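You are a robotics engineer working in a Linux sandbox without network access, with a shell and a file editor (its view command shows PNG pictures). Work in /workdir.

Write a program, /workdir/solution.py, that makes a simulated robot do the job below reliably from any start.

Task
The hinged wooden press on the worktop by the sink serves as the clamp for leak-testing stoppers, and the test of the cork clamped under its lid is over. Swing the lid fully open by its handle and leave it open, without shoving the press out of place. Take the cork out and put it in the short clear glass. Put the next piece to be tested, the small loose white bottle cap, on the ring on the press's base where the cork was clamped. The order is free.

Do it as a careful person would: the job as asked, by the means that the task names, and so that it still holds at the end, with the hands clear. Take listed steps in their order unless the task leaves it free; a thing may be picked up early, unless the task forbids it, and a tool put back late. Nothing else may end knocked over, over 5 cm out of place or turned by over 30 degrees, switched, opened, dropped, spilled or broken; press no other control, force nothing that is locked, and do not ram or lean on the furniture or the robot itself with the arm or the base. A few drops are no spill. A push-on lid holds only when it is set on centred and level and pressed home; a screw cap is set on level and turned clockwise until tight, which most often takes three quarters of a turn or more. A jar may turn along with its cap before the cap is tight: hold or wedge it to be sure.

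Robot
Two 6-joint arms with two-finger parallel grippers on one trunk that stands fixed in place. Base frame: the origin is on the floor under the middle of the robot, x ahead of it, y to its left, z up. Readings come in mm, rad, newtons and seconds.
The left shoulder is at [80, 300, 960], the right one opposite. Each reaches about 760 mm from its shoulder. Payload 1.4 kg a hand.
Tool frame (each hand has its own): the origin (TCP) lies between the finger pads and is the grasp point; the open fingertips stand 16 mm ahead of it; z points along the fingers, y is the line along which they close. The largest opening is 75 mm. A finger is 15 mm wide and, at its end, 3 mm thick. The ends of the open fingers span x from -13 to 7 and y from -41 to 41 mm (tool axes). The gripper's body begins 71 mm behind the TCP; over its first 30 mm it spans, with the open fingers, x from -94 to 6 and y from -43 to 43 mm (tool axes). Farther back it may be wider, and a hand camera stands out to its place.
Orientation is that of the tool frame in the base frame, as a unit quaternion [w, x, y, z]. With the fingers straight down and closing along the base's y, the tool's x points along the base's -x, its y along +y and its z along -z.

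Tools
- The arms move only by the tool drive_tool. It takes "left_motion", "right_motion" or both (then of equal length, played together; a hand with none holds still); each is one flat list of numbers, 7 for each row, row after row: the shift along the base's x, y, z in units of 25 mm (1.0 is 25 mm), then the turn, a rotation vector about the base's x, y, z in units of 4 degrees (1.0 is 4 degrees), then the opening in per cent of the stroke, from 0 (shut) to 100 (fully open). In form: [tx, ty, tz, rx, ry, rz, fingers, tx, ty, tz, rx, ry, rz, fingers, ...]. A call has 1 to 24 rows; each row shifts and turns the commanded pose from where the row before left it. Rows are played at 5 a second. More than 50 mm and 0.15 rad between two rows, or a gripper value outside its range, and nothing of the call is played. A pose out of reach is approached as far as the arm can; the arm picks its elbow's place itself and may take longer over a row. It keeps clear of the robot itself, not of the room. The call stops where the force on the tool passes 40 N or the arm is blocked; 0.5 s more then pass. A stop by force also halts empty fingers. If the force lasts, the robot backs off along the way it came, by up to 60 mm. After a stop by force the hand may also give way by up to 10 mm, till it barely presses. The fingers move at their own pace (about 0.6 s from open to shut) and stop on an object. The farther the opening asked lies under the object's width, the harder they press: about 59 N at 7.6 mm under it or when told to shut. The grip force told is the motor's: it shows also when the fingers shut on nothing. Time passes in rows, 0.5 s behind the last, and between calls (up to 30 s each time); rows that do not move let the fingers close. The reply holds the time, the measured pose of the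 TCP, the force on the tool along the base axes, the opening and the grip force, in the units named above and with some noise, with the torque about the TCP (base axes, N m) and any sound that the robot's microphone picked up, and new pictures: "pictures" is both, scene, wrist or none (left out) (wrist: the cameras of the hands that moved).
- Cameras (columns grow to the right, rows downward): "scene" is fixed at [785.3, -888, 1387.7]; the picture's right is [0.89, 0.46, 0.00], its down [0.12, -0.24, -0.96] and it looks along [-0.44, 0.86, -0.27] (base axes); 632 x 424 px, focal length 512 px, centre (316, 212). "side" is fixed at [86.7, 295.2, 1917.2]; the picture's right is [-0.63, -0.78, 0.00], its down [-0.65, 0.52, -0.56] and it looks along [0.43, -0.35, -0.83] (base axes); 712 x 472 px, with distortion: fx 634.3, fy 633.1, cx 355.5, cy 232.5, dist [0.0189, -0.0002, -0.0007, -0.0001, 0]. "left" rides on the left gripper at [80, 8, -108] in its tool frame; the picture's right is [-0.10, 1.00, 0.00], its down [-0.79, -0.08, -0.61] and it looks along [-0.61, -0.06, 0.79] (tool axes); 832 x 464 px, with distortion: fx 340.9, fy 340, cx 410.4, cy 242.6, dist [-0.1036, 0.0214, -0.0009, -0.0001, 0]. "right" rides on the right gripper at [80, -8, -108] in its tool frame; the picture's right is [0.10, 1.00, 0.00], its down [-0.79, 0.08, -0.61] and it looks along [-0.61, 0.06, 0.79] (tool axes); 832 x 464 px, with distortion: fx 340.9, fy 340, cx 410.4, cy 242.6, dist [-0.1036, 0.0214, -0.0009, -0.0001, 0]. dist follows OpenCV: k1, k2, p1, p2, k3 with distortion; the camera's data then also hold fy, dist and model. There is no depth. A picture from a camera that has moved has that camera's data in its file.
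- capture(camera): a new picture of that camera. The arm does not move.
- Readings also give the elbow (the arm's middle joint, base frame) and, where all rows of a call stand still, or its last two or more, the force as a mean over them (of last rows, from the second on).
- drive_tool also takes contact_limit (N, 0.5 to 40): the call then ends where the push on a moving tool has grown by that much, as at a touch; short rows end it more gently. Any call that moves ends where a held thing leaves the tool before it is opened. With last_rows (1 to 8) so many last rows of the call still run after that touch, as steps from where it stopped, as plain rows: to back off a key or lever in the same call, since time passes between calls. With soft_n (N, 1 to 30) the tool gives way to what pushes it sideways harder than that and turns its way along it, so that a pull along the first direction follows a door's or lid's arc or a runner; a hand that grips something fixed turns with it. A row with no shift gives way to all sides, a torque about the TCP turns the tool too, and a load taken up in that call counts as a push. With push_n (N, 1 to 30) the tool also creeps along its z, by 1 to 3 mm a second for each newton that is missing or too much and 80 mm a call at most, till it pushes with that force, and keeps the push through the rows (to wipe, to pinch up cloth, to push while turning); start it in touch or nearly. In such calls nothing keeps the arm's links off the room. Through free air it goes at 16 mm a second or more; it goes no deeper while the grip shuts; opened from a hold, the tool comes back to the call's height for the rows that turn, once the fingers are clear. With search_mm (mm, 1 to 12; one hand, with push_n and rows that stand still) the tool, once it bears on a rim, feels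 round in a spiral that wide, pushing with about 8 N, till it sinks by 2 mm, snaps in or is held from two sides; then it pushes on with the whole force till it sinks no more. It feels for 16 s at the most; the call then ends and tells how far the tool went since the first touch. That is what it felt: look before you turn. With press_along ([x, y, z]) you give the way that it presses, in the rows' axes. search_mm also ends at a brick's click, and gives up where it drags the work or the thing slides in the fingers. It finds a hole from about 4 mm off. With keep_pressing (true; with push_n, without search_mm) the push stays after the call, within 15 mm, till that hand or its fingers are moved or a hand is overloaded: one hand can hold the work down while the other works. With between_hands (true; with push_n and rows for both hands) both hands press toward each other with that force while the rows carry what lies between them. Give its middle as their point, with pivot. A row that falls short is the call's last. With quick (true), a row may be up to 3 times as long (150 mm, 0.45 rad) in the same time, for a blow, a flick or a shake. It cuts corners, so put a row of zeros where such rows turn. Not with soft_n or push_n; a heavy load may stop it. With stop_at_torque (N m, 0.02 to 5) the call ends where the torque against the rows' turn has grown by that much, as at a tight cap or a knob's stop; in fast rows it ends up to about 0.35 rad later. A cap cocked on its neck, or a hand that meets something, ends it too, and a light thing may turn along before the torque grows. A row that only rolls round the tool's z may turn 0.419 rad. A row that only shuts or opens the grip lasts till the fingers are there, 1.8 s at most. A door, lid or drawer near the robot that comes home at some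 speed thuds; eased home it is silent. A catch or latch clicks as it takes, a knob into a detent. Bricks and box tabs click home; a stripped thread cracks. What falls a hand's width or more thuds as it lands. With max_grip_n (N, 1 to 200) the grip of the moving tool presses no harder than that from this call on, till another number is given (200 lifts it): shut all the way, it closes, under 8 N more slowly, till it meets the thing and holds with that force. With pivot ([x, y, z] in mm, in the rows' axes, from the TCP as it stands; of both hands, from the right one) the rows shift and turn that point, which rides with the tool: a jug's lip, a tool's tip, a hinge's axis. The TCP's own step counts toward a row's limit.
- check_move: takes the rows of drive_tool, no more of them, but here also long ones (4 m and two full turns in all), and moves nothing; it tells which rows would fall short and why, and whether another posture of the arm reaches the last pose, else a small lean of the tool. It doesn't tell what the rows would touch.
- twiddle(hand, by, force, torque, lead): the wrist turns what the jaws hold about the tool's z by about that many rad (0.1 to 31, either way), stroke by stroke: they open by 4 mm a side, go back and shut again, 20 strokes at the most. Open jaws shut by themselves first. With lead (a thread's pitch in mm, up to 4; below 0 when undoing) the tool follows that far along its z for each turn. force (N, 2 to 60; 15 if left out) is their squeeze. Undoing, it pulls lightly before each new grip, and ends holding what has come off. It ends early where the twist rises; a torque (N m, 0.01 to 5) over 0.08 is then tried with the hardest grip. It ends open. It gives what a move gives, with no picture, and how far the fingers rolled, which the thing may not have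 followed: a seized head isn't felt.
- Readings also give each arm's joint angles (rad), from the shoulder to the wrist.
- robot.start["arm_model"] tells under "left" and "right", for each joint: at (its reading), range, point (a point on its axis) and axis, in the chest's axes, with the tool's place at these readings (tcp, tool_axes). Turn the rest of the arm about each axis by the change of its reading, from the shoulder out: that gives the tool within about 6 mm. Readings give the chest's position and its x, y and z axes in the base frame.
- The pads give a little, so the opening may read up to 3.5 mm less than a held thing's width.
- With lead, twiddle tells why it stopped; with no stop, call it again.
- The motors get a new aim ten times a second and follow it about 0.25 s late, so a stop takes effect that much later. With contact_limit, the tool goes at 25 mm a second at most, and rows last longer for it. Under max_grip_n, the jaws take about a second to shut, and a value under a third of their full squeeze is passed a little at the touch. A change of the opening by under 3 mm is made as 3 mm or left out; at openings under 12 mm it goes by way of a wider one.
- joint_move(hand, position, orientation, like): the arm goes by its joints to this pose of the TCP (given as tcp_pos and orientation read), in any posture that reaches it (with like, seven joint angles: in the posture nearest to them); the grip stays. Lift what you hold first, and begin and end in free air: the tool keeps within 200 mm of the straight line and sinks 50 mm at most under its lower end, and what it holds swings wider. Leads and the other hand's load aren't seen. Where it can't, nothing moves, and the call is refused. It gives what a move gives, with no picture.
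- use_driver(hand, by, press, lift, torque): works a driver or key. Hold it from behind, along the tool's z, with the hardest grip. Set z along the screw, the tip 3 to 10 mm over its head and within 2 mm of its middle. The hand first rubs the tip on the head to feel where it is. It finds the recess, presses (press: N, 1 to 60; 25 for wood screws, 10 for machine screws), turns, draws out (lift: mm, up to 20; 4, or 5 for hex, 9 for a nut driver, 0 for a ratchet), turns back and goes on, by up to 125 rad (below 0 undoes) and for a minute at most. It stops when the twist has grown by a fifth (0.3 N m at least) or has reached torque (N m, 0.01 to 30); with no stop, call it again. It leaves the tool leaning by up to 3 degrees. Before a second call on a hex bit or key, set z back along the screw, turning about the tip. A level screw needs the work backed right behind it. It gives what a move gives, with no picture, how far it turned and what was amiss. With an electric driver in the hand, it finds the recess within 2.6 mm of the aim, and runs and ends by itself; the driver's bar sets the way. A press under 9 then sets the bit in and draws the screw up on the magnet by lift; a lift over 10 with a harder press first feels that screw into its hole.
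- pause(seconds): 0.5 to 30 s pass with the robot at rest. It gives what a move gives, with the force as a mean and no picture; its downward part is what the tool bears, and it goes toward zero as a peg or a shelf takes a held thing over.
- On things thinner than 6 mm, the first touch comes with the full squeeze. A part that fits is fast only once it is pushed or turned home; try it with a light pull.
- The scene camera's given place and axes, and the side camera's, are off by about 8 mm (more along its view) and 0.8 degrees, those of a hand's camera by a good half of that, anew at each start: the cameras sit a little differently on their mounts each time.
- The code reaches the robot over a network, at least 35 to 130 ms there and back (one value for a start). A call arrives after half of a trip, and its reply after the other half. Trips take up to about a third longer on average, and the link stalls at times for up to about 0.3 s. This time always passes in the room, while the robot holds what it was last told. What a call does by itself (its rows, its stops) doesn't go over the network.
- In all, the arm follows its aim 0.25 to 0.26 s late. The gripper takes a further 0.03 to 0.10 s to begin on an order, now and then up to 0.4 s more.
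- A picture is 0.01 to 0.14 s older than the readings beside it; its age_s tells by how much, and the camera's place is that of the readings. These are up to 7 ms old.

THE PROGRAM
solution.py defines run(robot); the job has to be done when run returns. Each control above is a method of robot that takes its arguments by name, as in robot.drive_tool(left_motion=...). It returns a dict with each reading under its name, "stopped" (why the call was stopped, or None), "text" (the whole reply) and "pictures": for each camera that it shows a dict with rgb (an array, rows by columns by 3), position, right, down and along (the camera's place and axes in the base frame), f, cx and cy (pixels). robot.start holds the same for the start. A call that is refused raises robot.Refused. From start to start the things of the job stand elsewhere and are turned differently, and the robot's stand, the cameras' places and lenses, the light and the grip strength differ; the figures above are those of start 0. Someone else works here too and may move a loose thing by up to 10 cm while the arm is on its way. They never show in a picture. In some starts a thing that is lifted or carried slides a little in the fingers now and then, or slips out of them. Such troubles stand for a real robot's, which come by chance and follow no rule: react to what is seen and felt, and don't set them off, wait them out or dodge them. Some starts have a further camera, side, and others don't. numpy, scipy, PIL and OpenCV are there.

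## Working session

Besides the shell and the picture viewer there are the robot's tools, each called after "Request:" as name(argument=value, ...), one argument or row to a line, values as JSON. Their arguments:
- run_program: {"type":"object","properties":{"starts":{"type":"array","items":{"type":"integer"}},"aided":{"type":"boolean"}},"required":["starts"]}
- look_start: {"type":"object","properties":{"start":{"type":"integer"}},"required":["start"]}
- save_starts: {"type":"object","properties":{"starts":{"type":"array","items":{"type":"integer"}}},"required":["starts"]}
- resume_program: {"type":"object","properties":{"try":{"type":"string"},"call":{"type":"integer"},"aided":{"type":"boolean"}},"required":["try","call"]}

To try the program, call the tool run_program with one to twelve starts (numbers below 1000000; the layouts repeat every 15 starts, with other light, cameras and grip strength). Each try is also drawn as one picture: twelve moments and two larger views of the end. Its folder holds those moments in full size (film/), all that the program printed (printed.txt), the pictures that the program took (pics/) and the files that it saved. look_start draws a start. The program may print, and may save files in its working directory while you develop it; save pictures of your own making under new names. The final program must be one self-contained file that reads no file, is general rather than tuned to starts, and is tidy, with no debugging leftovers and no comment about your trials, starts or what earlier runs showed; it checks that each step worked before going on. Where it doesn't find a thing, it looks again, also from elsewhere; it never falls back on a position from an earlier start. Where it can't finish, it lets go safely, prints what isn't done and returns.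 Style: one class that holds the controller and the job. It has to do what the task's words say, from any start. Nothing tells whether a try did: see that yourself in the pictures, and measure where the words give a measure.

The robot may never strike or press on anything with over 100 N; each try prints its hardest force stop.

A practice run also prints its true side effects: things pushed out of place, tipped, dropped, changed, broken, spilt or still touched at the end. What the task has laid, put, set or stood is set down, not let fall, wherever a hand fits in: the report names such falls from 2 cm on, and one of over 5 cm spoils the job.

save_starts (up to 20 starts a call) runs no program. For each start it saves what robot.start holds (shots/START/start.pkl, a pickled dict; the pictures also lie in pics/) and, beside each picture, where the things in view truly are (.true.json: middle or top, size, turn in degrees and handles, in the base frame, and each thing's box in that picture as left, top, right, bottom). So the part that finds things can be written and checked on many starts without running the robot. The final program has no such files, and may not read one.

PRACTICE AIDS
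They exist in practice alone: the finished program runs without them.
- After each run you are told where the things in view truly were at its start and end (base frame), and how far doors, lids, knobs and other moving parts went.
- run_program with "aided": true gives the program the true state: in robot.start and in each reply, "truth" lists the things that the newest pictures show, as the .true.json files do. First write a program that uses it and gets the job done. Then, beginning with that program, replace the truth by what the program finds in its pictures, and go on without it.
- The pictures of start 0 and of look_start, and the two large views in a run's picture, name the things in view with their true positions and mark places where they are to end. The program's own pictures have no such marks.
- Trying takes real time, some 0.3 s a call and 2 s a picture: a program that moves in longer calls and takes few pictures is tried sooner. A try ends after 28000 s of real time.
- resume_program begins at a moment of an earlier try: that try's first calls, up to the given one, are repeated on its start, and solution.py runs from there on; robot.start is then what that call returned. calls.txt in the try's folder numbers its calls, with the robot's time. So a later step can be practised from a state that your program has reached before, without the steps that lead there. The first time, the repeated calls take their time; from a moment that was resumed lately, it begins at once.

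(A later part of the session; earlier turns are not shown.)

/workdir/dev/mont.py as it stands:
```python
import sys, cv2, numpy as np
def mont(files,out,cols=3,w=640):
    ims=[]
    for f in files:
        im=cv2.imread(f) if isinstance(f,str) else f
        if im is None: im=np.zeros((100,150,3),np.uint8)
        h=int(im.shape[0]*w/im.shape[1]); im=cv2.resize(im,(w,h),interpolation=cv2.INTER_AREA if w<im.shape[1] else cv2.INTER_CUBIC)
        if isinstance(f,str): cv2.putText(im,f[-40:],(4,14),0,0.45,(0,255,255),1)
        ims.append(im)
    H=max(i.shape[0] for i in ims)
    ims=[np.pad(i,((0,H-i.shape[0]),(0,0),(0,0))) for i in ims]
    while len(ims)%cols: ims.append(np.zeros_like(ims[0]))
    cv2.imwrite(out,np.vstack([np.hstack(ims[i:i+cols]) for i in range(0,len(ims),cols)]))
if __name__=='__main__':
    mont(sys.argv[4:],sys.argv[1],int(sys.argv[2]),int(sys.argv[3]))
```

```bash
cd /workdir; cat src/b_view.py src/c_arm.py
```

```text
# ---- pictures ----

def make_view(picture):
    """A picture with its camera's pose, the doubt about that, and a mask of its open part."""
    axes = np.c_[picture["right"], picture["down"], picture["along"]]
    rgb = np.asarray(picture["rgb"], np.float32)
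    free = np.zeros(rgb.shape[:2], np.float32)
    free[3:-3, 3:-3] = 1
    return SimpleNamespace(
        camera=pose(squared(axes), picture["position"]),
        unsure=np.array([5, 0.6, 0.6, 0.6]),  # the camera's height and its aim
        focal=np.array([picture["f"], picture.get("fy", picture["f"])]),
        centre=np.array([picture["cx"], picture["cy"]]),
        lens=np.array(picture.get("dist", np.zeros(5)), float),
        fine=colour_layers(rgb, 0.8), coarse=colour_layers(rgb, 1.8), free=free,
        hand=None, tool=None, read_tool=None)


def colour_layers(rgb, blur):
    """Brightness, redness, yellowness and the brightness round about."""
    red, green, blue = cv2.split(cv2.GaussianBlur(rgb, (0, 0), blur) + 12)
    light = 0.35 * red + 0.5 * green + 0.15 * blue
    return cv2.merge([light, np.log(red / green), np.log(green / blue),
                      cv2.GaussianBlur(light, (0, 0), 5)])


def eye_of(view):
    return view.camera[:3, 3]


def pivot_of(view):
    """The point about which the camera's pose is uncertain."""
    return eye_of(view) if view.tool is None else view.tool[:3, 3]


def doubt_in(view, level, yaw):
    """The doubt about a thing's pose, with the camera's own, in the form that fit() takes."""
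    return np.r_[view.unsure[1:], level, level, view.unsure[0], yaw]


def project(view, points):
    local = to_frame(view.camera, points)
    depth = np.maximum(local[..., 2], 1e-3)
    x, y = np.clip(local[..., 0] / depth, -3, 3), np.clip(local[..., 1] / depth, -3, 3)
    k1, k2, p1, p2, k3 = view.lens
    square = x * x + y * y
    gain = 1 + square * (k1 + square * (k2 + square * k3)) + 2 * p1 * y + 2 * p2 * x
    bent = np.stack([x * gain + p2 * square, y * gain + p1 * square], -1)
    return bent * view.focal + view.centre


def mask_fingers(view, opening):
    finger = np.vstack([FINGER_FRONT, FINGER_BACK, [(7, 25, -62), (7, 20, -80), (-60, 0, -80)]])
    covers = [(finger + Y * opening / 2) * (1, side, 1) for side in (-1, 1)]
    covers.append(grid((-60, 7), (-45, 45), (-56, -80)))
    for cover in covers:
        hull = cv2.convexHull(project(view, to_world(view.tool, cover)).astype(np.int32))
        cv2.fillConvexPoly(view.free, hull, 0)
        cv2.polylines(view.free, [hull], True, 0, 7)


def sample(image, pixels):
    """The image's values at an array of pixels of any shape."""
    count = pixels.size // 2
    spots = np.resize(pixels.astype(np.float32), (count // 1024 + 1, 1024, 2))
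    values = cv2.remap(image, spots, None, cv2.INTER_LINEAR, borderMode=cv2.BORDER_REPLICATE)
    layers = image.shape[2:]
    return values.reshape(-1, *layers)[:count].reshape(pixels.shape[:-1] + layers)


def shows(view, points):
    return sample(view.free, project(view, points)) > 0.5


def brownness(view, points):
    """How much redder than the worktop the picture is at these points; 1 is plainly brown."""
    worktop = grid(*np.linspace(*WORK_AREA, 40).T, [WORKTOP])
    redness = view.coarse[..., 1]
    usual = sample(redness, project(view, worktop[shows(view, worktop)]))
    usual = np.median(usual if len(usual) > 30 else redness)
    return sample(np.clip((redness - usual) / 0.12, 0, 1) * view.free, project(view, points))


def trace(view, outline, frame):
    """An outline's pixels and its outward normals in the picture."""
    pixels, along, out = (project(view, to_world(frame, outline.points + 0.1 * way))
                          for way in (0, outline.tangents, outline.outward))
    normals = unit((along - pixels)[..., ::-1] * (1, -1))
    inward = np.sum(normals * (out - pixels), -1, keepdims=True) < 0
    return pixels, np.where(inward, -normals, normals)


def edge_strength(layers, pixels, normals, kinds, gap):
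    """How strongly the picture shows edges of these kinds; 1 is a plain one."""
    inner, middle, outer = (sample(layers, pixels + k * gap * normals) for k in (-1, 0, 1))
    light, red, yellow, _ = np.moveaxis(inner - outer, -1, 0)
    light = light / middle[..., 3]
    step = np.sqrt(light ** 2 + 6 * red ** 2 + 2 * yellow ** 2)
    sides = (np.stack([inner[..., 0], outer[..., 0]]) - middle[..., 0]) / middle[..., 3]
    line = np.maximum(sides.min(0), -sides.max(0))
    by_kind = (step / 0.2, step * np.clip(red / 0.04, 0, 1) / 0.12, line / 0.08, -light / 0.25)
    return np.maximum(np.choose(kinds, by_kind), 0)


def nearest_edges(view, pixels, normals, kinds, spread):
    """The likeliest edge near each pixel: its offset along the normal and its strength."""
    offsets = np.arange(-2.5 * spread - 1, 2.5 * spread + 1.1, 0.5)
    spots = pixels[:, None] + normals[:, None] * offsets[:, None]
    beside = normals[:, None, ::-1] * (1.5, -1.5)
    gap = np.where(kinds == LINE, 3.5, 1.5)[:, None, None]
    found = np.mean([edge_strength(view.fine, spots + k * beside, normals[:, None],
                                   kinds[:, None], gap) for k in (-1, 0, 1)], 0)
    before, here, after = found[:, :-2], found[:, 1:-1], found[:, 2:]
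    peaks = np.where((here >= before) & (here > after), here, 0)
    best = np.argmax(np.tanh(peaks / 2) * np.exp(-(offsets[1:-1] / spread) ** 2 / 2), 1)
    rows = np.arange(len(best))
    bend = np.minimum(before + after - 2 * here, -1e-6)[rows, best]
    nudge = np.clip((before - after)[rows, best] / bend, -1, 1) / 4
    return offsets[1:-1][best] + nudge, peaks[rows, best]


def varied(view, frame, change):
    """The view turned about its pivot, and the frame shifted and turned about the vertical."""
    view, swing, pivot = copy.copy(view), turn(change[:3]), pivot_of(view)
    view.camera = pose(swing, pivot - swing @ pivot) @ view.camera
    return view, pose(about(Z, change[6]) @ frame[:3, :3], frame[:3, 3] + change[3:6])


def visible(view, shape, frame):
    """The part of a shape's outline that lies in the open picture, and its share."""
    outline = shape(to_frame(frame, eye_of(view)))
    free = shows(view, to_world(frame, outline.points))
    return select(outline, free), free.mean()


def fit(view, shape, frame, doubt, change):
    """Lay a shape (eye -> outline) on the picture's edges, beginning with a change.

    doubt holds the standard deviations of the seven changes that varied() takes.
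    """
    doubt = np.maximum(doubt, 1e-3)
    for spread in (6, 4, 2.5, 1.5, 1, 1, None):
        turned, placed = varied(view, frame, change)
        outline, seen = visible(turned, shape, placed)
        if len(outline.kinds) < 12:
            return Match(placed, turned, 0.0, seen)
        pixels, normals = trace(turned, outline, placed)
        offsets, strength = nearest_edges(turned, pixels, normals, outline.kinds, spread or 1)
        trust = np.minimum(strength, 1) ** 2
        if spread is None:
            return Match(placed, turned, np.mean(trust * np.exp(-(offsets / 1.5) ** 2)), seen)
        slopes = []
        for nudge in np.eye(7) * 0.01:
            nudged, moved = varied(view, frame, change + nudge)
            motion = project(nudged, to_world(moved, outline.points)) - pixels
            slopes.append(np.sum(motion * normals, 1) / 0.01)
        slopes, step = np.array(slopes), np.zeros(7)
        for _ in range(4):
            misfit = (offsets - step @ slopes) / spread
            weighted = slopes * trust / (1 + misfit ** 2) ** 2 / (1.5 * spread) ** 2
            step = np.linalg.solve(weighted @ slopes.T + np.diag(doubt ** -2),
                                   weighted @ offsets - change / doubt ** 2)
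        change = change + step


def settle(view, shape, frame, doubt, tries=4):
    """The best fit from the most promising of many changes within the doubt."""
    outline, seen = visible(view, shape, frame)
    if len(outline.kinds) < 12:
        return Match(frame, view, 0.0, seen)
    outline, pivot = thinned(outline, 160), pivot_of(view)
    _, normals = trace(view, outline, frame)
    draws = np.random.default_rng(0).normal(size=(2500, 7))
    changes = draws * doubt
    frames = pose(about(Z, changes[:, 6]) @ frame[:3, :3], frame[:3, 3] + changes[:, 3:6])
    points = to_world(frames, outline.points)
    pixels = project(view, (points - pivot) @ turn(changes[:, :3]) + pivot)
    found = np.tanh(edge_strength(view.coarse, pixels, normals, outline.kinds, 4) / 2)
    scores = np.mean(found * sample(view.free, pixels), 1) - 0.002 * np.sum(draws ** 2, 1)
    return likeliest(fit(view, shape, frame, doubt, changes[i])
                     for i in distinct_best(scores, pixels, 6, tries))


def guess_round(view, thing, attitude, support, admits):
    """Promising poses of a round thing that rests at a height, among the admitted places."""
    eye, height = eye_of(view), support + half_height(thing, attitude)
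    rays = grid(np.arange(-1.3, 1.3, 0.01), np.arange(-0.8, 0.8, 0.01), [1])
    rays = rays @ view.camera[:3, :3].T
    rays = rays[unit(rays)[:, 2] < -0.25]
    places = eye + rays * (height - eye[2]) / rays[:, 2:]
    near = np.linalg.norm(places - eye, axis=1) < 520
    places = places[near & shows(view, places) & admits(places)]
    frames = pose(about(Z, bearing(eye - places)) @ attitude, places)
    outline = thinned(round_outline(thing, np.array([250, 0, eye[2] - height]) @ attitude), 40)
    pixels, normals = trace(view, outline, frames)
    free = sample(view.free, pixels)
    found = np.tanh(edge_strength(view.coarse, pixels, normals, outline.kinds, 4))
    scores = np.sum(found * free, 1) / np.maximum(free.sum(1), 0.8 * free.shape[1])
    return frames[distinct_best(scores, pixels, 10, 5)]


def guess_press(view, angle):
    """Promising poses of the press: redder just inside its outline than just outside."""
    middles = grid(*(np.arange(low, high, 12) for low, high in WORK_AREA.T), [WORKTOP])
    brown = brownness(view, middles[:, None] + grid((-20, 20), (-20, 20), [20])).max(1)
    middles = middles[brown >= min(0.3, brown.max())]
    reach = 15 * view.focal[0] / np.linalg.norm(middles - eye_of(view), axis=1)[:, None, None]
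    frames, scores = [], []
    for axes in about(Z, np.arange(0, 360, 8)):
        places = middles - axes @ (140, 0, 0)
        frames.append(pose(axes, places))
        outline = press_outline(angle, (eye_of(view) - places.mean(0)) @ axes)
        outline = thinned(select(outline, outline.kinds == WOOD), 50)
        pixels, normals = trace(view, outline, frames[-1])
        inner, outer = (sample(view.coarse, pixels + k * reach * normals) for k in (-1, 1))
        redder = np.tanh((inner - outer)[..., 1] / 0.08)
        scores.append(np.mean(redder * sample(view.free, pixels), 1))
    frames = np.concatenate(frames)
    corners = to_world(frames, grid(*np.transpose(BOARD[:2])))
    return frames[distinct_best(np.concatenate(scores), corners, 30, 4)]


def distinct_best(scores, point_sets, apart, count):
    """The indices of the best scores whose point sets lie apart from each other."""
    left, chosen = np.argsort(-scores)[:3000], []
    while len(left) and len(chosen) < count:
        chosen.append(left[0])
        left = left[np.linalg.norm(point_sets[left] - point_sets[left[0]], axis=-1).mean(1) > apart]
    return chosen


def likeliest(matches):
    return max(matches, key=lambda match: match.score)


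def match_press(view, angle):
    """The best match for the press anywhere in a picture, or None."""
    shape, doubt = partial(press_outline, angle), doubt_in(view, 12, 6)
    matches = [settle(view, shape, frame, doubt, 2) for frame in guess_press(view, angle)]
    matches = [match for match in matches if match.seen > 0.5]
    if not matches:
        return None
    for _ in range(2):
        matches.append(settle(view, shape, likeliest(matches).frame, doubt))
    return likeliest(matches) if likeliest(matches).score > FOUND_PRESS else None


def match_round(view, thing, frames):
    """The matches near these poses that have the thing's outline and colour."""
    matches = []
    for frame in frames:
        match = settle(view, partial(round_outline, thing), frame, doubt_in(view, 6, 8), 2)
        if match.score < thing.least_score or match.seen < 0.55:
            continue
        top = grid((-4, 0, 4), (-4, 0, 4), [half_height(thing, match.frame) - 0.5])
        brown = brownness(match.view, match.frame[:3, 3] + top).mean() > 0.28
        if thing is GLASS or brown == (thing is CORK):
            matches.append(match)
    return matches


def share_along(match, thing, edges, across):
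    """The share of a matched outline that runs along other edges, given with their normals."""
    outline, _ = visible(match.view, partial(round_outline, thing), match.frame)
    pixels, normals = trace(match.view, outline, match.frame)
    gaps = pixels[:, None] - edges
    near = (np.abs(np.sum(gaps * across, -1)) < 5) & (np.linalg.norm(gaps, axis=-1) < 14)
    return np.mean(np.any(near & (np.abs(normals @ across.T) > 0.9), 1))


# ---- arms ----

def make_arm(start, hand):
    """An arm's geometry, and what is known of the errors in its joints' readings."""
    model = start["arm_model"][hand]
    chest = pose(np.transpose(start["chest axes"]), start["chest position"])
    live = np.ptp(model["range"], axis=1) > 0
    rest, (low, high) = np.degrees(model["at"])[live], np.degrees(model["range"])[live].T
    points = to_world(chest, np.array(model["point"])[live])
    upper, fore = unit(np.diff(points[1:4], axis=0))
    low[2] = rest[2] - np.degrees(np.arccos(upper @ fore)) + 14  # a bent elbow
    return SimpleNamespace(
        rest=rest, low=low, high=high, points=points,
        axes=unit(np.array(model["axis"])[live] @ chest[:3, :3].T),
        tool=chest @ pose(squared(np.transpose(model["tool_axes"])), model["tcp"]),
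        offsets=np.zeros(6), covariance=np.eye(6) * 1.8 ** 2,
        shift=np.zeros(3))  # makes both arms agree on where the press stands


def heading_to(arm, place):
    return bearing(place - arm.points[0])


def forward(arm, joints):
    """For many postures: the tool's pose, the joints' places, and how each joint moves the tool."""
    swing, shift = np.tile(np.eye(3), (len(joints), 1, 1)), arm.shift
    points, axes = [], []
    for point, axis, angles in zip(arm.points, arm.axes, (joints - arm.rest).T):
        points.append(swing @ point + shift)
        axes.append(swing @ axis)
        swing = swing @ about(axis, angles)
        shift = points[-1] - swing @ point
    tools, points, axes = pose(swing, shift) @ arm.tool, np.stack(points, 1), np.stack(axes, 1)
    slopes = np.dstack([np.radians(np.cross(axes, tools[:, None, :3, 3] - points)), axes])
    return tools, points, slopes


def inverse(arm, goals):
    """Postures for many poses, and how far they keep from the limits (-1 if out of reach)."""
    joints = np.tile(arm.rest, (len(goals), 1))
    swing = heading_to(arm, goals[:, :3, 3]) - heading_to(arm, arm.tool[:3, 3])
    joints[:, 0] += arm.axes[0, 2] * swing
    joints[:, 1:] = (35, 85, 5, 90, 0)
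    active, weights = np.arange(len(goals)), np.repeat([1, 3], 3)
    for _ in range(25):
        tools, _, slopes = forward(arm, joints[active])
        slopes = slopes * weights
        miss = np.c_[goals[active, :3, 3] - tools[:, :3, 3],
                     turn_between(tools[:, :3, :3], goals[active, :3, :3])] * weights
        pull = (slopes @ miss[..., None])[..., 0]
        slopes[np.where(pull < 0, joints[active] <= arm.low, joints[active] >= arm.high)] = 0
        step = np.linalg.solve(slopes @ slopes.transpose(0, 2, 1) + 0.02 * np.eye(6),
                               slopes @ miss[..., None])[..., 0]
        step /= np.maximum(np.abs(step).max(1, keepdims=True) / 25, 1)
        joints[active] = np.clip(joints[active] + step, arm.low, arm.high)
        active = active[np.linalg.norm(miss, axis=1) > 0.3]
        if not len(active):
            break
    # Near full stretch small moves take large turns, so the elbow's slack counts for less.
    slack = np.minimum((joints - arm.low) / (1, 1, 2.5, 1, 1, 1), arm.high - joints).min(1)
    slack[active] = -1
    return joints, slack


def posture(arm, read):
    """The joint angles that go with a pose that the motors tell."""
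    return inverse(arm, shifted(read, arm.shift)[None])[0][0]


def corrected(arm, read):
    """Where the tool is when the motors tell this pose."""
    told, true = forward(arm, posture(arm, read) + np.outer((0, 1), arm.offsets))[0]
    return true @ np.linalg.inv(told) @ shifted(read, arm.shift)


def telling_slopes(arm, tool):
    """How the joints' errors change the tool's height and turn it, which pictures can tell."""
    return forward(arm, inverse(arm, tool[None])[0])[2][0, :, 2:].T


def tool_doubt(arm, tool):
    slopes = telling_slopes(arm, tool)
    return np.hypot(np.sqrt(np.diag(slopes @ arm.covariance @ slopes.T)), (2.5, 0.6, 0.6, 0.6))


def learn_offsets(arm, tool, miss):
    """Take in by how much the tool was seen to be higher and turned: a Kalman filter's step."""
    slopes = telling_slopes(arm, tool)
    noise = np.diag([2.5, 0.5, 0.5, 0.8]) ** 2
    shared = slopes @ arm.covariance
    gain = np.linalg.solve(shared @ slopes.T + noise, shared).T
    arm.offsets = arm.offsets + gain @ miss
    arm.covariance = arm.covariance - gain @ shared + np.eye(6) * 0.08 ** 2


def bulk(arm, joints, opening):
    """Points on the fingers, and the middles and radii of balls that make up the rest."""
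    tools, points, _ = forward(arm, joints)
    edges = np.vstack([np.linspace(a, b, 4) for edge in (FINGER_FRONT[1:], FINGER_BACK)
                       for a, b in zip(edge, edge[1:])]) + Y * opening / 2
    body = np.vstack([grid((-86, -44, -2), (-38, 0, 38), [-80]), (45, 0, -112), (80, 0, -108)])
    balls = np.hstack([to_world(tools, body), points[:, 3:], points[:, 2:4].mean(1)[:, None]])
    radii = np.r_[np.full(9, 10), 14, 17, np.full(4, 38)]
    return to_world(tools, np.vstack([edges, edges * (1, -1, 1)])), balls, radii
```

View /workdir/runs/022_start208/film.png

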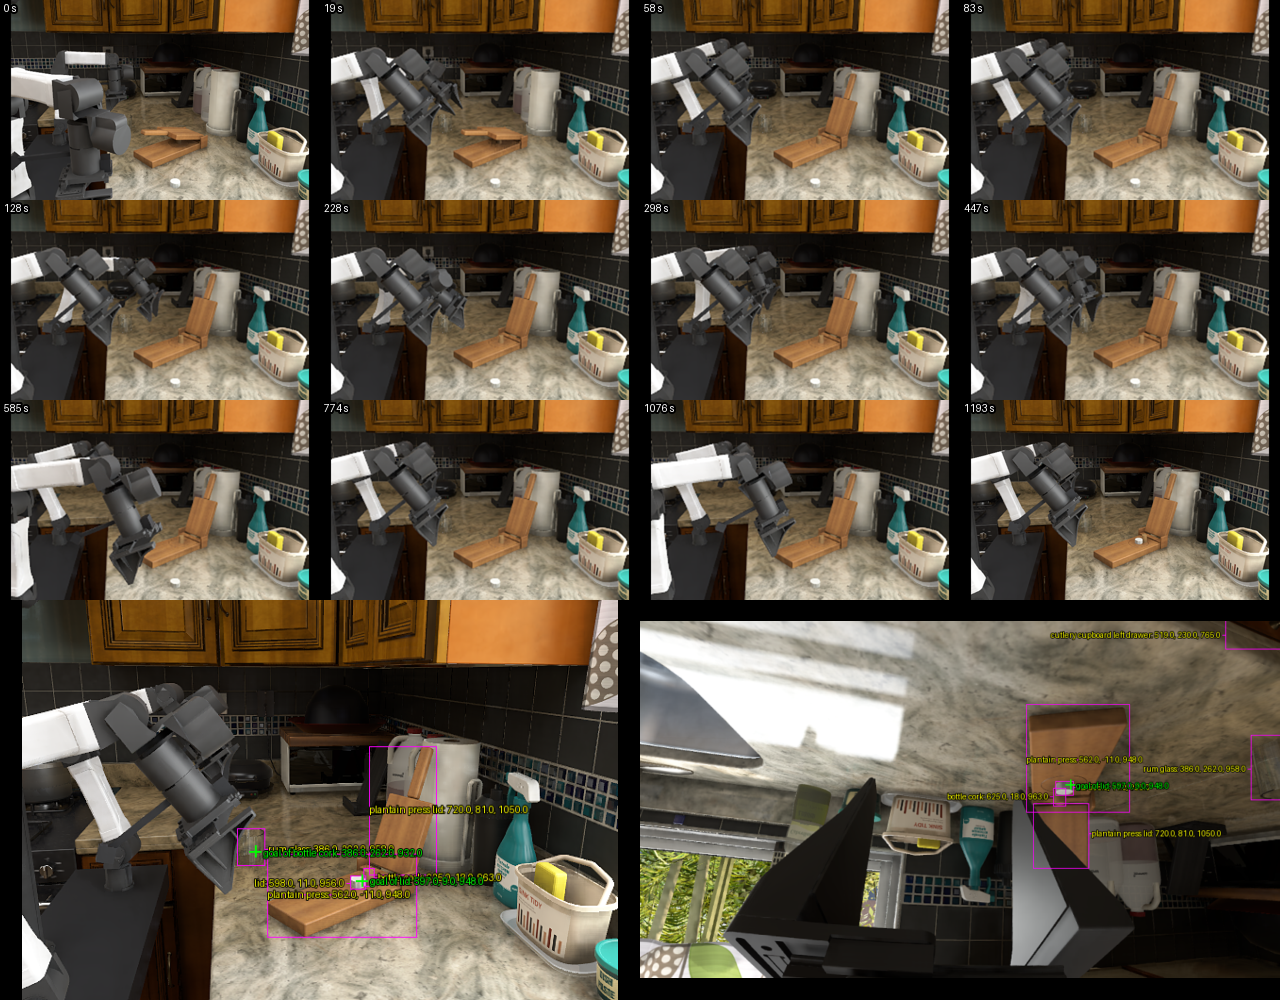

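```bash
cd /workdir; head -80 runs/022_start208/calls.txt | cut -c1-200; cat dev/show.py; cat dev/build.sh
```

```text
1 2.9 s drive_tool
2 5.5 s drive_tool
3 5.5 s capture
4 5.6 s capture
5 11.2 s capture
6 12.7 s capture
7 18.6 s drive_tool
8 21.7 s drive_tool
9 21.8 s capture
10 26.0 s drive_tool
11 26.0 s capture
12 28.2 s drive_tool
13 28.3 s capture
14 30.4 s drive_tool
15 33.3 s drive_tool
16 34.1 s drive_tool
17 36.8 s drive_tool
18 38.4 s pause
19 41.3 s drive_tool
20 44.3 s drive_tool
21 46.6 s drive_tool
22 49.5 s drive_tool
23 53.7 s drive_tool
24 53.7 s capture
25 58.2 s drive_tool
26 58.3 s capture
27 66.2 s drive_tool
28 66.3 s capture
29 68.3 s drive_tool
30 68.4 s capture
31 70.6 s drive_tool
32 70.6 s capture
33 71.8 s drive_tool
34 71.9 s capture
35 76.3 s drive_tool
36 77.5 s drive_tool
37 79.5 s drive_tool
38 83.2 s drive_tool
39 83.3 s capture
40 87.2 s drive_tool
41 87.3 s capture
42 106.2 s drive_tool
43 106.3 s capture
44 108.5 s drive_tool
45 108.5 s capture
46 110.6 s drive_tool
47 110.7 s capture
48 111.9 s drive_tool
49 112.0 s capture
50 116.4 s drive_tool
51 117.6 s drive_tool
52 119.7 s drive_tool
53 123.6 s drive_tool
54 123.6 s capture
55 127.6 s drive_tool
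56 127.6 s capture
57 146.2 s drive_tool
58 146.2 s capture
59 166.5 s drive_tool
60 166.6 s capture
61 187.4 s drive_tool
62 187.5 s capture
63 189.7 s drive_tool
64 189.8 s capture
65 192.1 s drive_tool
66 192.2 s capture
67 193.4 s drive_tool
68 193.5 s capture
69 197.9 s drive_tool
70 199.9 s drive_tool
71 201.8 s drive_tool
72 205.6 s drive_tool
73 205.7 s capture
74 209.6 s drive_tool
75 209.7 s capture
76 228.0 s drive_tool
77 228.0 s capture
78 247.8 s drive_tool
79 247.8 s capture
80 264.9 s drive_tool
from lib import *
ims=[]
for a in sys.argv[2:]:
    if ':' in a: r=Run(a.split(':')[0]); a=a.split(':')[1]
    ims+=[r.pic(i) for i in (r.caps if a=='' else [int(a)])]
c=int(sys.argv[1]); mont(ims,'m1.png',c,min(832,1900//c))
#!/bin/bash
cd /workdir; cat src/*.py > solution.py
for f in "$@"; do cat dev/$f.py >> solution.py; done
python3 -c "import ast;ast.parse(open('solution.py').read())"
```

```bash
cd /workdir/dev; python3 - <<'E'
import cv2, numpy as np
d='../runs/022_start208/pics/'
ims=[cv2.imread(d+n+'.png') for n in ['032_left','035_left','038_left','040_left','042_left','045_left']]
ims=[cv2.putText(i,n,(5,25),0,0.8,(0,255,255),2) for i,n in zip(ims,['32','35','38','40','42','45'])]
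m=np.vstack([np.hstack(ims[i:i+2]) for i in range(0,6,2)])
cv2.imwrite('m1.png',m)
E
```

```text
(no output)
```

View /workdir/dev/m1.png

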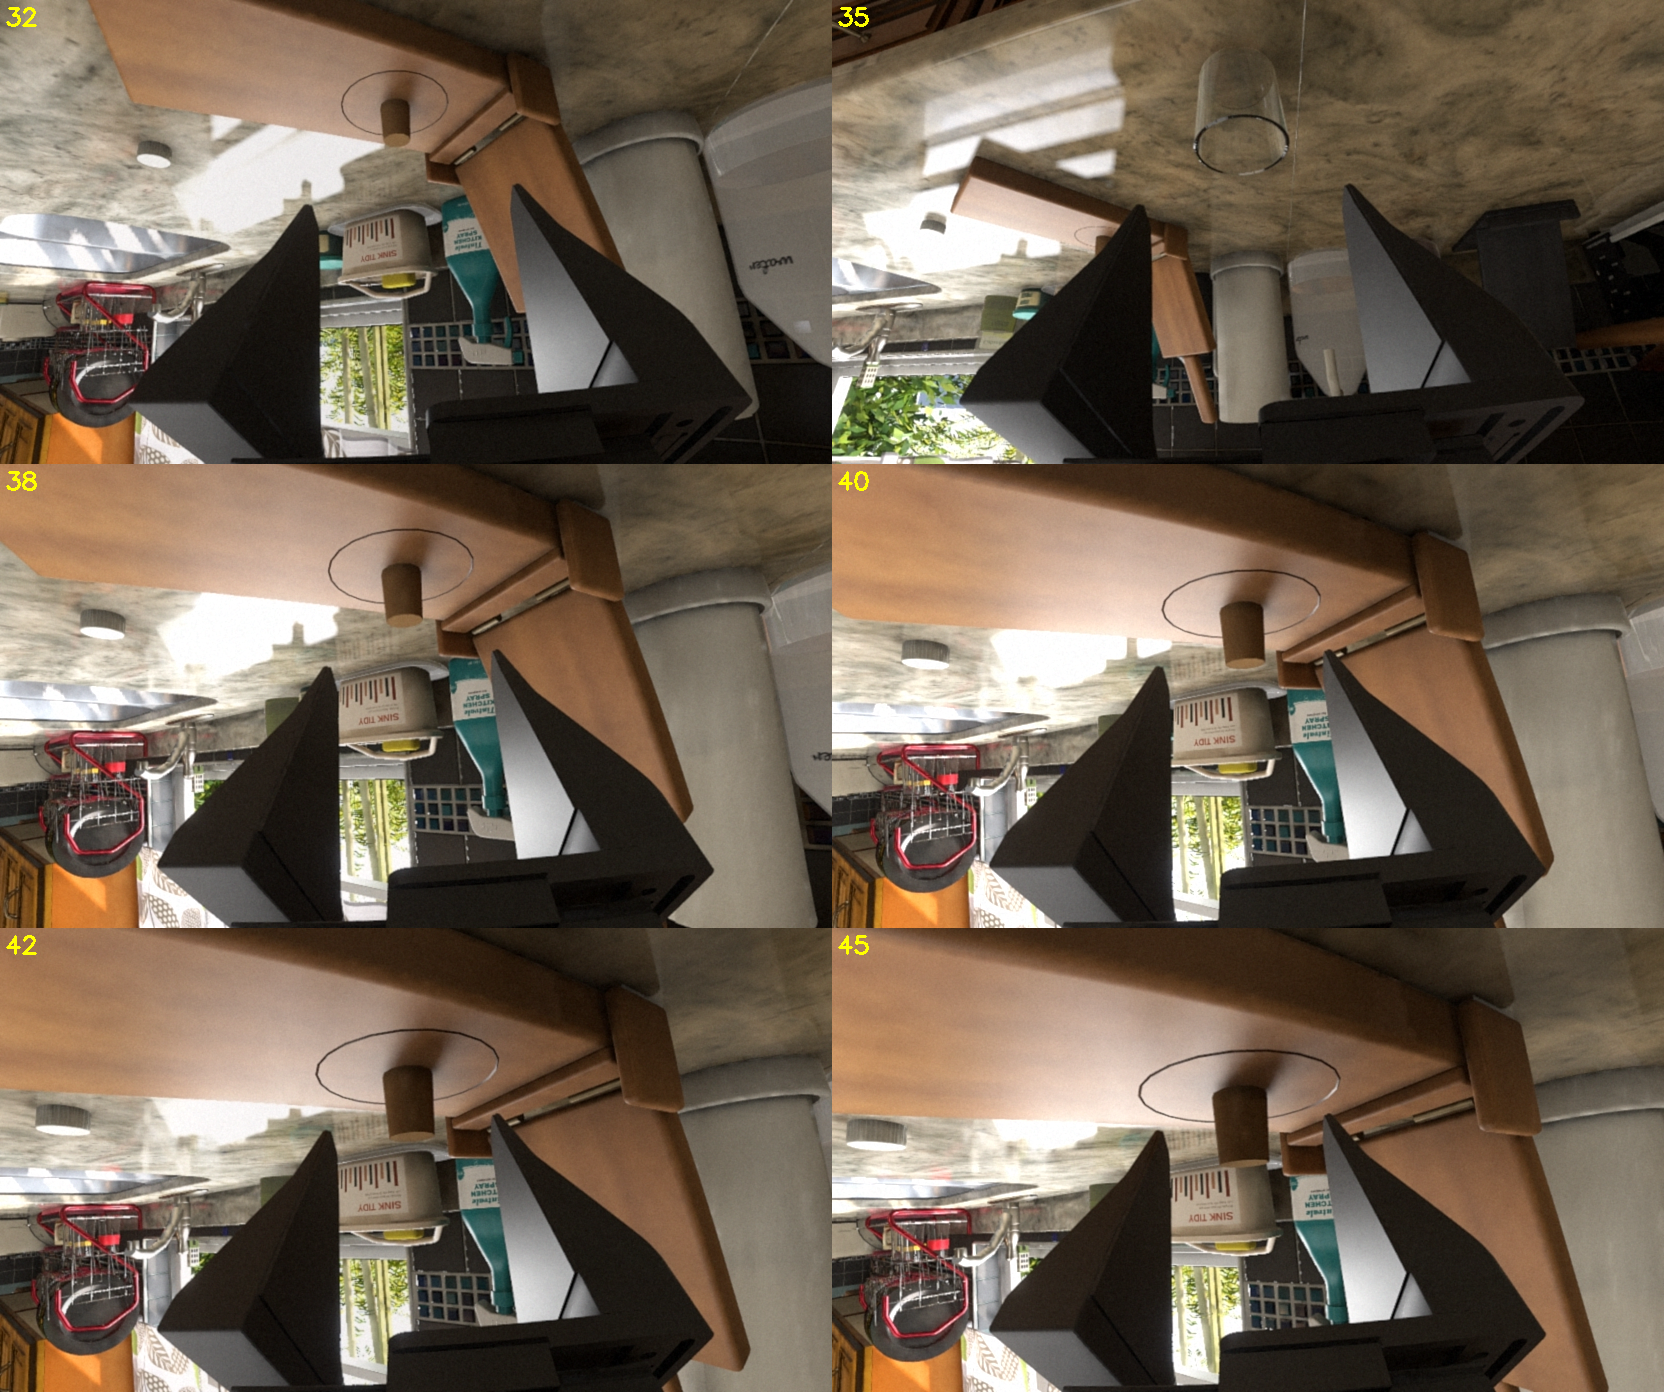

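```bash
cd /workdir/dev; cat wrap.py; cat lib.py; cat tr.sh; ls
```

```text
# ---- development logging ----
import pickle, traceback, time as _time
np.set_printoptions(precision=1, suppress=True, linewidth=200)
_LOG, _EV, _TXT = [], [], []
def _say(*a): _TXT.append(' '.join(str(x) for x in a))
class _Rec:
    def __init__(s, r):
        s.r = r; s.start = r.start; s.Refused = r.Refused; s.truth = {}; s.said = {}; s.note('start', {}, r.start)
    def note(s, n, k, r):
        r2 = dict(r)
        if r.get('pictures'):
            r2['pictures'] = {c: {**p, 'rgb': cv2.imencode('.png', np.ascontiguousarray(p['rgb']))[1]} for c, p in r['pictures'].items()}
        _LOG.append((n, k, r2))
        for t in r.get('truth') or []:
            if t['name'] in ('bottle cork', 'lid', 'rum glass', 'plantain press', 'plantain press lid') and t['centre'][0] < 820: s.truth[t['name']] = t
    def news(s):
        now = {a: (t['centre'], t.get('now', t.get('tilt'))) for a, t in s.truth.items()}
        out = {a: v for a, v in now.items() if s.said.get(a) != v}; s.said = now; return out or ''
    def __getattr__(s, n):
        def f(**k):
            r = getattr(s.r, n)(**k); s.note(n, k, r)
            if n == 'drive_tool':
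                h = 'left' if 'left_motion' in k else 'right'
                _say(f"#{len(_LOG)-1} t{r['time_s']:.1f} {h} rows {len(k[h+'_motion'])//7} pos {r[h+'_tcp_pos']} F {r[h+'_ft_force']} open {r[h+'_opening']} {r[h+'_grip_force']}", r['stopped'] or '', [v for a, v in r.items() if 'reach' in a or 'sound' in a or 'heard' in a] or '')
            elif n == 'capture': _say(f"#{len(_LOG)-1} capture {k['camera']}", s.news())
            return r
        return f
def _spy(name, show):
    old = getattr(Job, name)
    def new(self, *a, **k):
        t = _time.process_time()
        try: out = old(self, *a, **k)
        except Setback as e:
            _say('   ', name, 'SETBACK', e); raise
        _say('   ', name, show(self, out, *a), f'[{_time.process_time()-t:.1f}s]'); return out
    setattr(Job, name, new)
def _m(kind, m, extra=None):
    if not m: return f'{kind} none'
    _EV.append((m.view.index, kind, extra, m.frame, m.view.camera, m.score))
    return f'{kind} #{m.view.index} score {m.score:.2f} seen {m.seen:.2f} at {m.frame[:3,3]} up {m.frame[2,2]:.1f} yaw {bearing(m.frame[:3,0]):.1f}'
def _p(s, p, *a):
    g = p.path[-1]
    return f'{p.hand} cost {p.cost:.2f} goal {g[:3,3]} lean {np.degrees(np.arccos(-g[2,2])):.0f} head {bearing(g[:3,2]):.0f}'
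_look = Job.look
def _look2(self, c):
    v = _look(self, c); v.index = len(_LOG) - 1
    if c in HANDS: _note(self, v)
    return v
def _note(s, v): _EV.append((v.index, 'view', s.reading[v.hand + '_opening'], v.tool, v.camera, (v.unsure, s.press, s.lid, {k.name: f for k, f in s.places.items()}, s.hold and (s.hold.thing.name, s.hold.frame))))
def _sp(s, m, v, *a):
    _note(s, v); return _m('press', m, s.lid) + f' lid {s.lid} offs {s.arms[v.hand].offsets}'
Job.look = _look2
_spy('sight', lambda s, m, v, t, *a: _m(t.name, m))
_spy('sight_press', _sp)
_match_press = match_press
def match_press(view, angle):
    m = _match_press(view, angle); _say('    spot_press', _m('press', m, angle)); return m
_spy('sight_hold', lambda s, m, v: _m(s.hold.thing.name, m) + f' in tool {s.hold.frame[:3,3]} axis {s.hold.frame[:3,2]*10}')
_scan = Job.scan
def _scan2(self, view, thing, may_lie=False):
    t = _time.process_time(); ms = list(_scan(self, view, thing, may_lie))
    _say('    scan', may_lie, _m(thing.name, likeliest(ms) if ms else None), sorted(round(float(m.score), 2) for m in ms)[::-1][:4], f'[{_time.process_time()-t:.1f}s]'); return ms
Job.scan = _scan2
_spy('cork_in_glass', lambda s, r: r)
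for _n in ('plan_pick', 'plan_set_down', 'plan_into_glass', 'plan_look', 'plan_swing'): _spy(_n, _p)
_glide = Job.glide
def _glide2(self, hand, goal, within=None):
    _glide(self, hand, goal, within); _TXT[-1] += f' err {self.tool(hand)[:3,3] - goal[:3,3]}'
Job.glide = _glide2
def run(robot):
    job = None
    try:
        job = Job(_Rec(robot)); job.run()
        print('mount', np.round(list(job.mount_score.values()), 2) * 100, 'time', job.reading['time_s'], 'calls', len(_LOG))
    except Exception:
        print(traceback.format_exc()[-1500:])
    finally:
        pickle.dump((_LOG, _EV), open('log.pkl', 'wb')); open('trace.txt', 'w').write('\n'.join(_TXT) + '\n')
import sys, glob, pickle, json, time
src=''.join(open(f).read() for f in sorted(glob.glob('/workdir/src/*.py')))
exec(compile(src,'src','exec'))
from mont import mont
from functools import partial
np.set_printoptions(precision=1,suppress=True,linewidth=170)
def qmat(q): return Rotation.from_quat([*q[1:],q[0]]).as_matrix()
def pics(run):
    out=[]; last={}
    for i,(tag,r) in enumerate(pickle.load(open(f'/workdir/runs/{run}/log.pkl','rb'))):
        last.update(r)
        for c,p in r.get('pictures',{}).items(): out.append((i,c,p,dict(last)))
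    return out
def mk(c,p,l,fix=None):
    if c not in HANDS: return View(p)
    v=View(p); v.tool=pose(qmat(l[c+'_orientation']),l[c+'_tcp_pos']); v.opening=l[c+'_opening']
    if fix is not None:
        v.camera=v.tool@fix[c]@np.linalg.inv(v.tool)@v.camera; v.mask_fingers(v.opening)
    return v
def calib(v):
    m=v.settle(lambda e:finger_outline(v.opening),v.tool,np.array([.3,.3,.3,4,4,4,0]))
    return np.linalg.inv(m.frame)@m.view.camera@np.linalg.inv(v.camera)@v.tool,m
def draw(m,shape,gam=.7,im=None):
    v=m.view
    if im is None: im=np.ascontiguousarray((255*(v.rgb[...,::-1]/255)**gam).astype(np.uint8))
    o,_=visible(v,shape,m.frame)
    if len(o.kinds):
        q,n=trace(v,o,m.frame); off,st=nearest_edges(v,q,n,o.kinds,1); g=np.minimum(st,1)**2*np.exp(-(off/1.5)**2)
        for a,k in zip(q,g): cv2.circle(im,tuple(np.int32(a+.5)),1,(0,255,0) if k>.4 else (0,0,255),-1)
    return im
PT=pose(turn(Z*210),(677,56,920))
class Run:
    def __init__(s,name):
        s.dir=glob.glob(f'/workdir/runs/{name}*')[0]; s.log,s.ev=pickle.load(open(s.dir+'/log.pkl','rb')); s.views={e[0]:e for e in s.ev if e[1]=='view'}
        s.caps=[i for i,(n,k,r) in enumerate(s.log) if n=='capture']
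    def cam(s,i): return s.log[i][1]['camera']
    def view(s,i):
        p=dict(s.log[i][2]['pictures'][s.cam(i)]); p['rgb']=cv2.imdecode(p['rgb'],1); v=make_view(p); v.rgb=np.float32(p['rgb'])
        if i in s.views:
            _,_,v.opening,v.tool,v.camera,v.state=s.views[i]; mask_fingers(v,v.opening); v.hand=s.cam(i)
            v.unsure=v.state[0] if isinstance(v.state,tuple) else np.array([4,2,2,2.])
        return v
    def truth(s,i):
        T={}
        for n,k,r in s.log[:i+1]:
            for t in r.get('truth') or []:
                if t.get('centre',[999])[0]<820: T[t['name']]=t
        return T
    def pic(s,i):
        v=s.view(i); im=np.ascontiguousarray((255*(v.rgb[...,::-1]/255)**.7).astype(np.uint8)); txt=f'{s.dir[-12:]} #{i}'
        for j,kind,extra,f,c,sc in s.ev:
            if j==i and kind!='view':
                w=copy.copy(v); w.camera=c; sh=partial(press_outline,extra) if kind=='press' else partial(round_outline,THING[kind])
                draw(Match(f,w,sc,1),sh,im=im); txt+=f' {kind} {sc:.2f}'
        cv2.putText(im,txt,(4,455 if im.shape[0]>460 else 20),0,.7,(0,255,255),2); return im
THING=dict(cork=CORK,cap=CAP,glass=GLASS); TN={'bottle cork':CORK,'lid':CAP,'rum glass':GLASS}
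#!/bin/bash
# tr.sh run from to
awk -v a=${2:-0} -v b=${3:-9999} '/^#/{n=substr($1,2)+0} n>=a&&n<=b' /workdir/runs/$1/trace.txt | grep -v plan_look | sed 's/plantain //g; s/\.0\b//g; s/; the commanded.*//; s/ \[0\.[0-9]s\]//' | cut -c1-${4:-170}
build.sh
cands.pkl
cands2.pkl
drop.py
endglass.py
err.pkl
exp1.py
fing.py
fit2.py
fitdims.py
geo.py
head.py
kin.py
lib.py
lint.py
m1.png
m2.png
mont.py
noside.py
show.py
solution_v5.py
src_v1
src_v2
src_v3
src_v4
src_v5
sub.py
summ.py
sw.py
t1.py
t10.py
t11.py
t12.py
t13.py
t14.py
t15.py
t16.py
t17.py
t18.py
t19.py
t2.py
t20.py
t21.py
t22.py
t23.py
t24.py
t25.py
t26.pkl
t26.py
t27.py
t28.py
t29.py
t3.py
t30.py
t4.py
t5.py
t6.py
t7.py
t8.py
t9.py
tips.py
tr.sh
wrap.py
```

```bash
cd /workdir; dev/build.sh wrap
```

```text
(no output)
```

Request:
run_program(
  starts=[208,203,204],
  aided=true,
)

```text
start 208: the program ran to its end; ended at 1050 s after 249 calls; force stops 0; side effects: none; picture: runs/023_start208/film.png
truly, at the start (base frame, mm): plantain press lid middle [591.0, 6.0, 994.0], turned to 14.5 degrees (shut 0.0, open 112.0); bottle cork middle [597.0, 10.0, 963.0], turned -90.0 degrees; rum glass middle [386.0, 262.0, 958.0], turned 63.0 degrees; lid middle [520.0, -250.0, 928.0], turned -90.0 degrees; ring on the plantain press top [597.0, 10.0, 948.0], turned 120.0 degrees; cutlery cupboard left drawer middle [519.0, 230.0, 765.0], slid to 0.0 (shut 0.0, open 420.0); plantain press middle [562.0, -11.0, 948.0], turned -60.0 degrees
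truly, at the end (base frame, mm): plantain press lid middle [720.0, 81.0, 1050.0], turned to 112.0 degrees (shut 0.0, open 112.0); bottle cork middle [383.0, 264.0, 944.0], turned -70.0 degrees; rum glass middle [386.0, 262.0, 958.0], turned 63.0 degrees; lid middle [601.0, 12.0, 956.0], turned -66.0 degrees; ring on the plantain press top [597.0, 10.0, 948.0], turned 120.0 degrees; plantain press middle [562.0, -11.0, 948.0], turned -60.0 degrees; cutlery cupboard left drawer middle [519.0, 230.0, 765.0], slid to 0.0 (shut 0.0, open 420.0); cutlery cupboard right drawer middle [519.0, -214.0, 765.0], slid to 0.0 (shut 0.0, open 420.0)
truly, parts that move: plantain press lid turns from 0 (shut) to 112 (open) degrees: 14.5 at the start, 14.5 to 112 on the way, 112 at the end; cutlery cupboard left drawer slides from 0 (shut) to 420 (open) mm: 0 at the start, 0 to 0 on the way, 0 at the end; cutlery cupboard right drawer slides from 0 (shut) to 420 (open) mm: 0 at the start, 0 to 0 on the way, 0 at the end; spray bottle trigger turns from 0 (shut) to 20 (open) degrees: -0 at the start, -0 to -0 on the way, -0 at the end
Setback: the fingers missed the cork
Setback: the fingers missed the cork
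Setback: the fingers missed the cork
Setback: the fingers missed the cork
Setback: the fingers missed the cork
Setback: the cork is not where it was
Done.
mount [58. 93.] time 1050.2 calls 250

start 203: the program ran to its end; ended at 126 s after 75 calls; force stops 0; side effects: none; picture: runs/023_start203/film.png
truly, at the start (base frame, mm): plantain press lid middle [591.0, 6.0, 994.0], turned to 14.5 degrees (shut 0.0, open 112.0); bottle cork middle [597.0, 10.0, 963.0], turned -90.0 degrees; rum glass middle [441.0, 268.0, 958.0], turned -97.0 degrees; lid middle [520.0, -250.0, 928.0], turned -90.0 degrees; ring on the plantain press top [597.0, 10.0, 948.0], turned 120.0 degrees; cutlery cupboard left drawer middle [519.0, 230.0, 765.0], slid to 0.0 (shut 0.0, open 420.0); plantain press middle [562.0, -11.0, 948.0], turned -60.0 degrees
truly, at the end (base frame, mm): plantain press lid middle [720.0, 81.0, 1050.0], turned to 112.0 degrees (shut 0.0, open 112.0); rum glass middle [442.0, 268.0, 958.0], turned -97.0 degrees; lid middle [598.0, 12.0, 956.0], turned -70.0 degrees; ring on the plantain press top [597.0, 10.0, 948.0], turned 120.0 degrees; plantain press middle [562.0, -11.0, 948.0], turned -60.0 degrees; cutlery cupboard left drawer middle [519.0, 230.0, 765.0], slid to 0.0 (shut 0.0, open 420.0); cutlery cupboard right drawer middle [519.0, -214.0, 765.0], slid to 0.0 (shut 0.0, open 420.0)
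truly, parts that move: plantain press lid turns from 0 (shut) to 112 (open) degrees: 14.5 at the start, 14.5 to 112 on the way, 112 at the end; cutlery cupboard left drawer slides from 0 (shut) to 420 (open) mm: 0 at the start, 0 to 0 on the way, 0 at the end; cutlery cupboard right drawer slides from 0 (shut) to 420 (open) mm: 0 at the start, 0 to 0 on the way, 0 at the end; spray bottle trigger turns from 0 (shut) to 20 (open) degrees: -0 at the start, -0 to -0 on the way, -0 at the end
Done.
mount [83. 93.] time 126.4 calls 76

start 204: the program ran to its end; ended at 127 s after 75 calls; force stops 0; side effects: none; picture: runs/023_start204/film.png
truly, at the start (base frame, mm): plantain press lid middle [591.0, 6.0, 994.0], turned to 14.5 degrees (shut 0.0, open 112.0); bottle cork middle [597.0, 10.0, 963.0], turned -90.0 degrees; rum glass middle [364.0, 222.0, 958.0], turned 20.0 degrees; lid middle [520.0, -250.0, 928.0], turned -90.0 degrees; ring on the plantain press top [597.0, 10.0, 948.0], turned 120.0 degrees; cutlery cupboard left drawer middle [519.0, 230.0, 765.0], slid to 0.0 (shut 0.0, open 420.0); plantain press middle [562.0, -11.0, 948.0], turned -60.0 degrees
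truly, at the end (base frame, mm): plantain press lid middle [720.0, 81.0, 1050.0], turned to 112.0 degrees (shut 0.0, open 112.0); rum glass middle [364.0, 222.0, 958.0], turned 19.0 degrees; lid middle [597.0, 9.0, 956.0], turned -67.0 degrees; ring on the plantain press top [597.0, 10.0, 948.0], turned 120.0 degrees; plantain press middle [562.0, -11.0, 948.0], turned -60.0 degrees; cutlery cupboard left drawer middle [519.0, 230.0, 765.0], slid to 0.0 (shut 0.0, open 420.0); cutlery cupboard right drawer middle [519.0, -214.0, 765.0], slid to 0.0 (shut 0.0, open 420.0)
truly, parts that move: plantain press lid turns from 0 (shut) to 112 (open) degrees: 14.5 at the start, 14.5 to 112 on the way, 112 at the end; cutlery cupboard left drawer slides from 0 (shut) to 420 (open) mm: 0 at the start, 0 to 0 on the way, 0 at the end; cutlery cupboard right drawer slides from 0 (shut) to 420 (open) mm: 0 at the start, 0 to 0 on the way, 0 at the end; spray bottle trigger turns from 0 (shut) to 20 (open) degrees: -0 at the start, -0 to -0 on the way, -0 at the end
Done.
mount [86. 92.] time 126.8 calls 76
```

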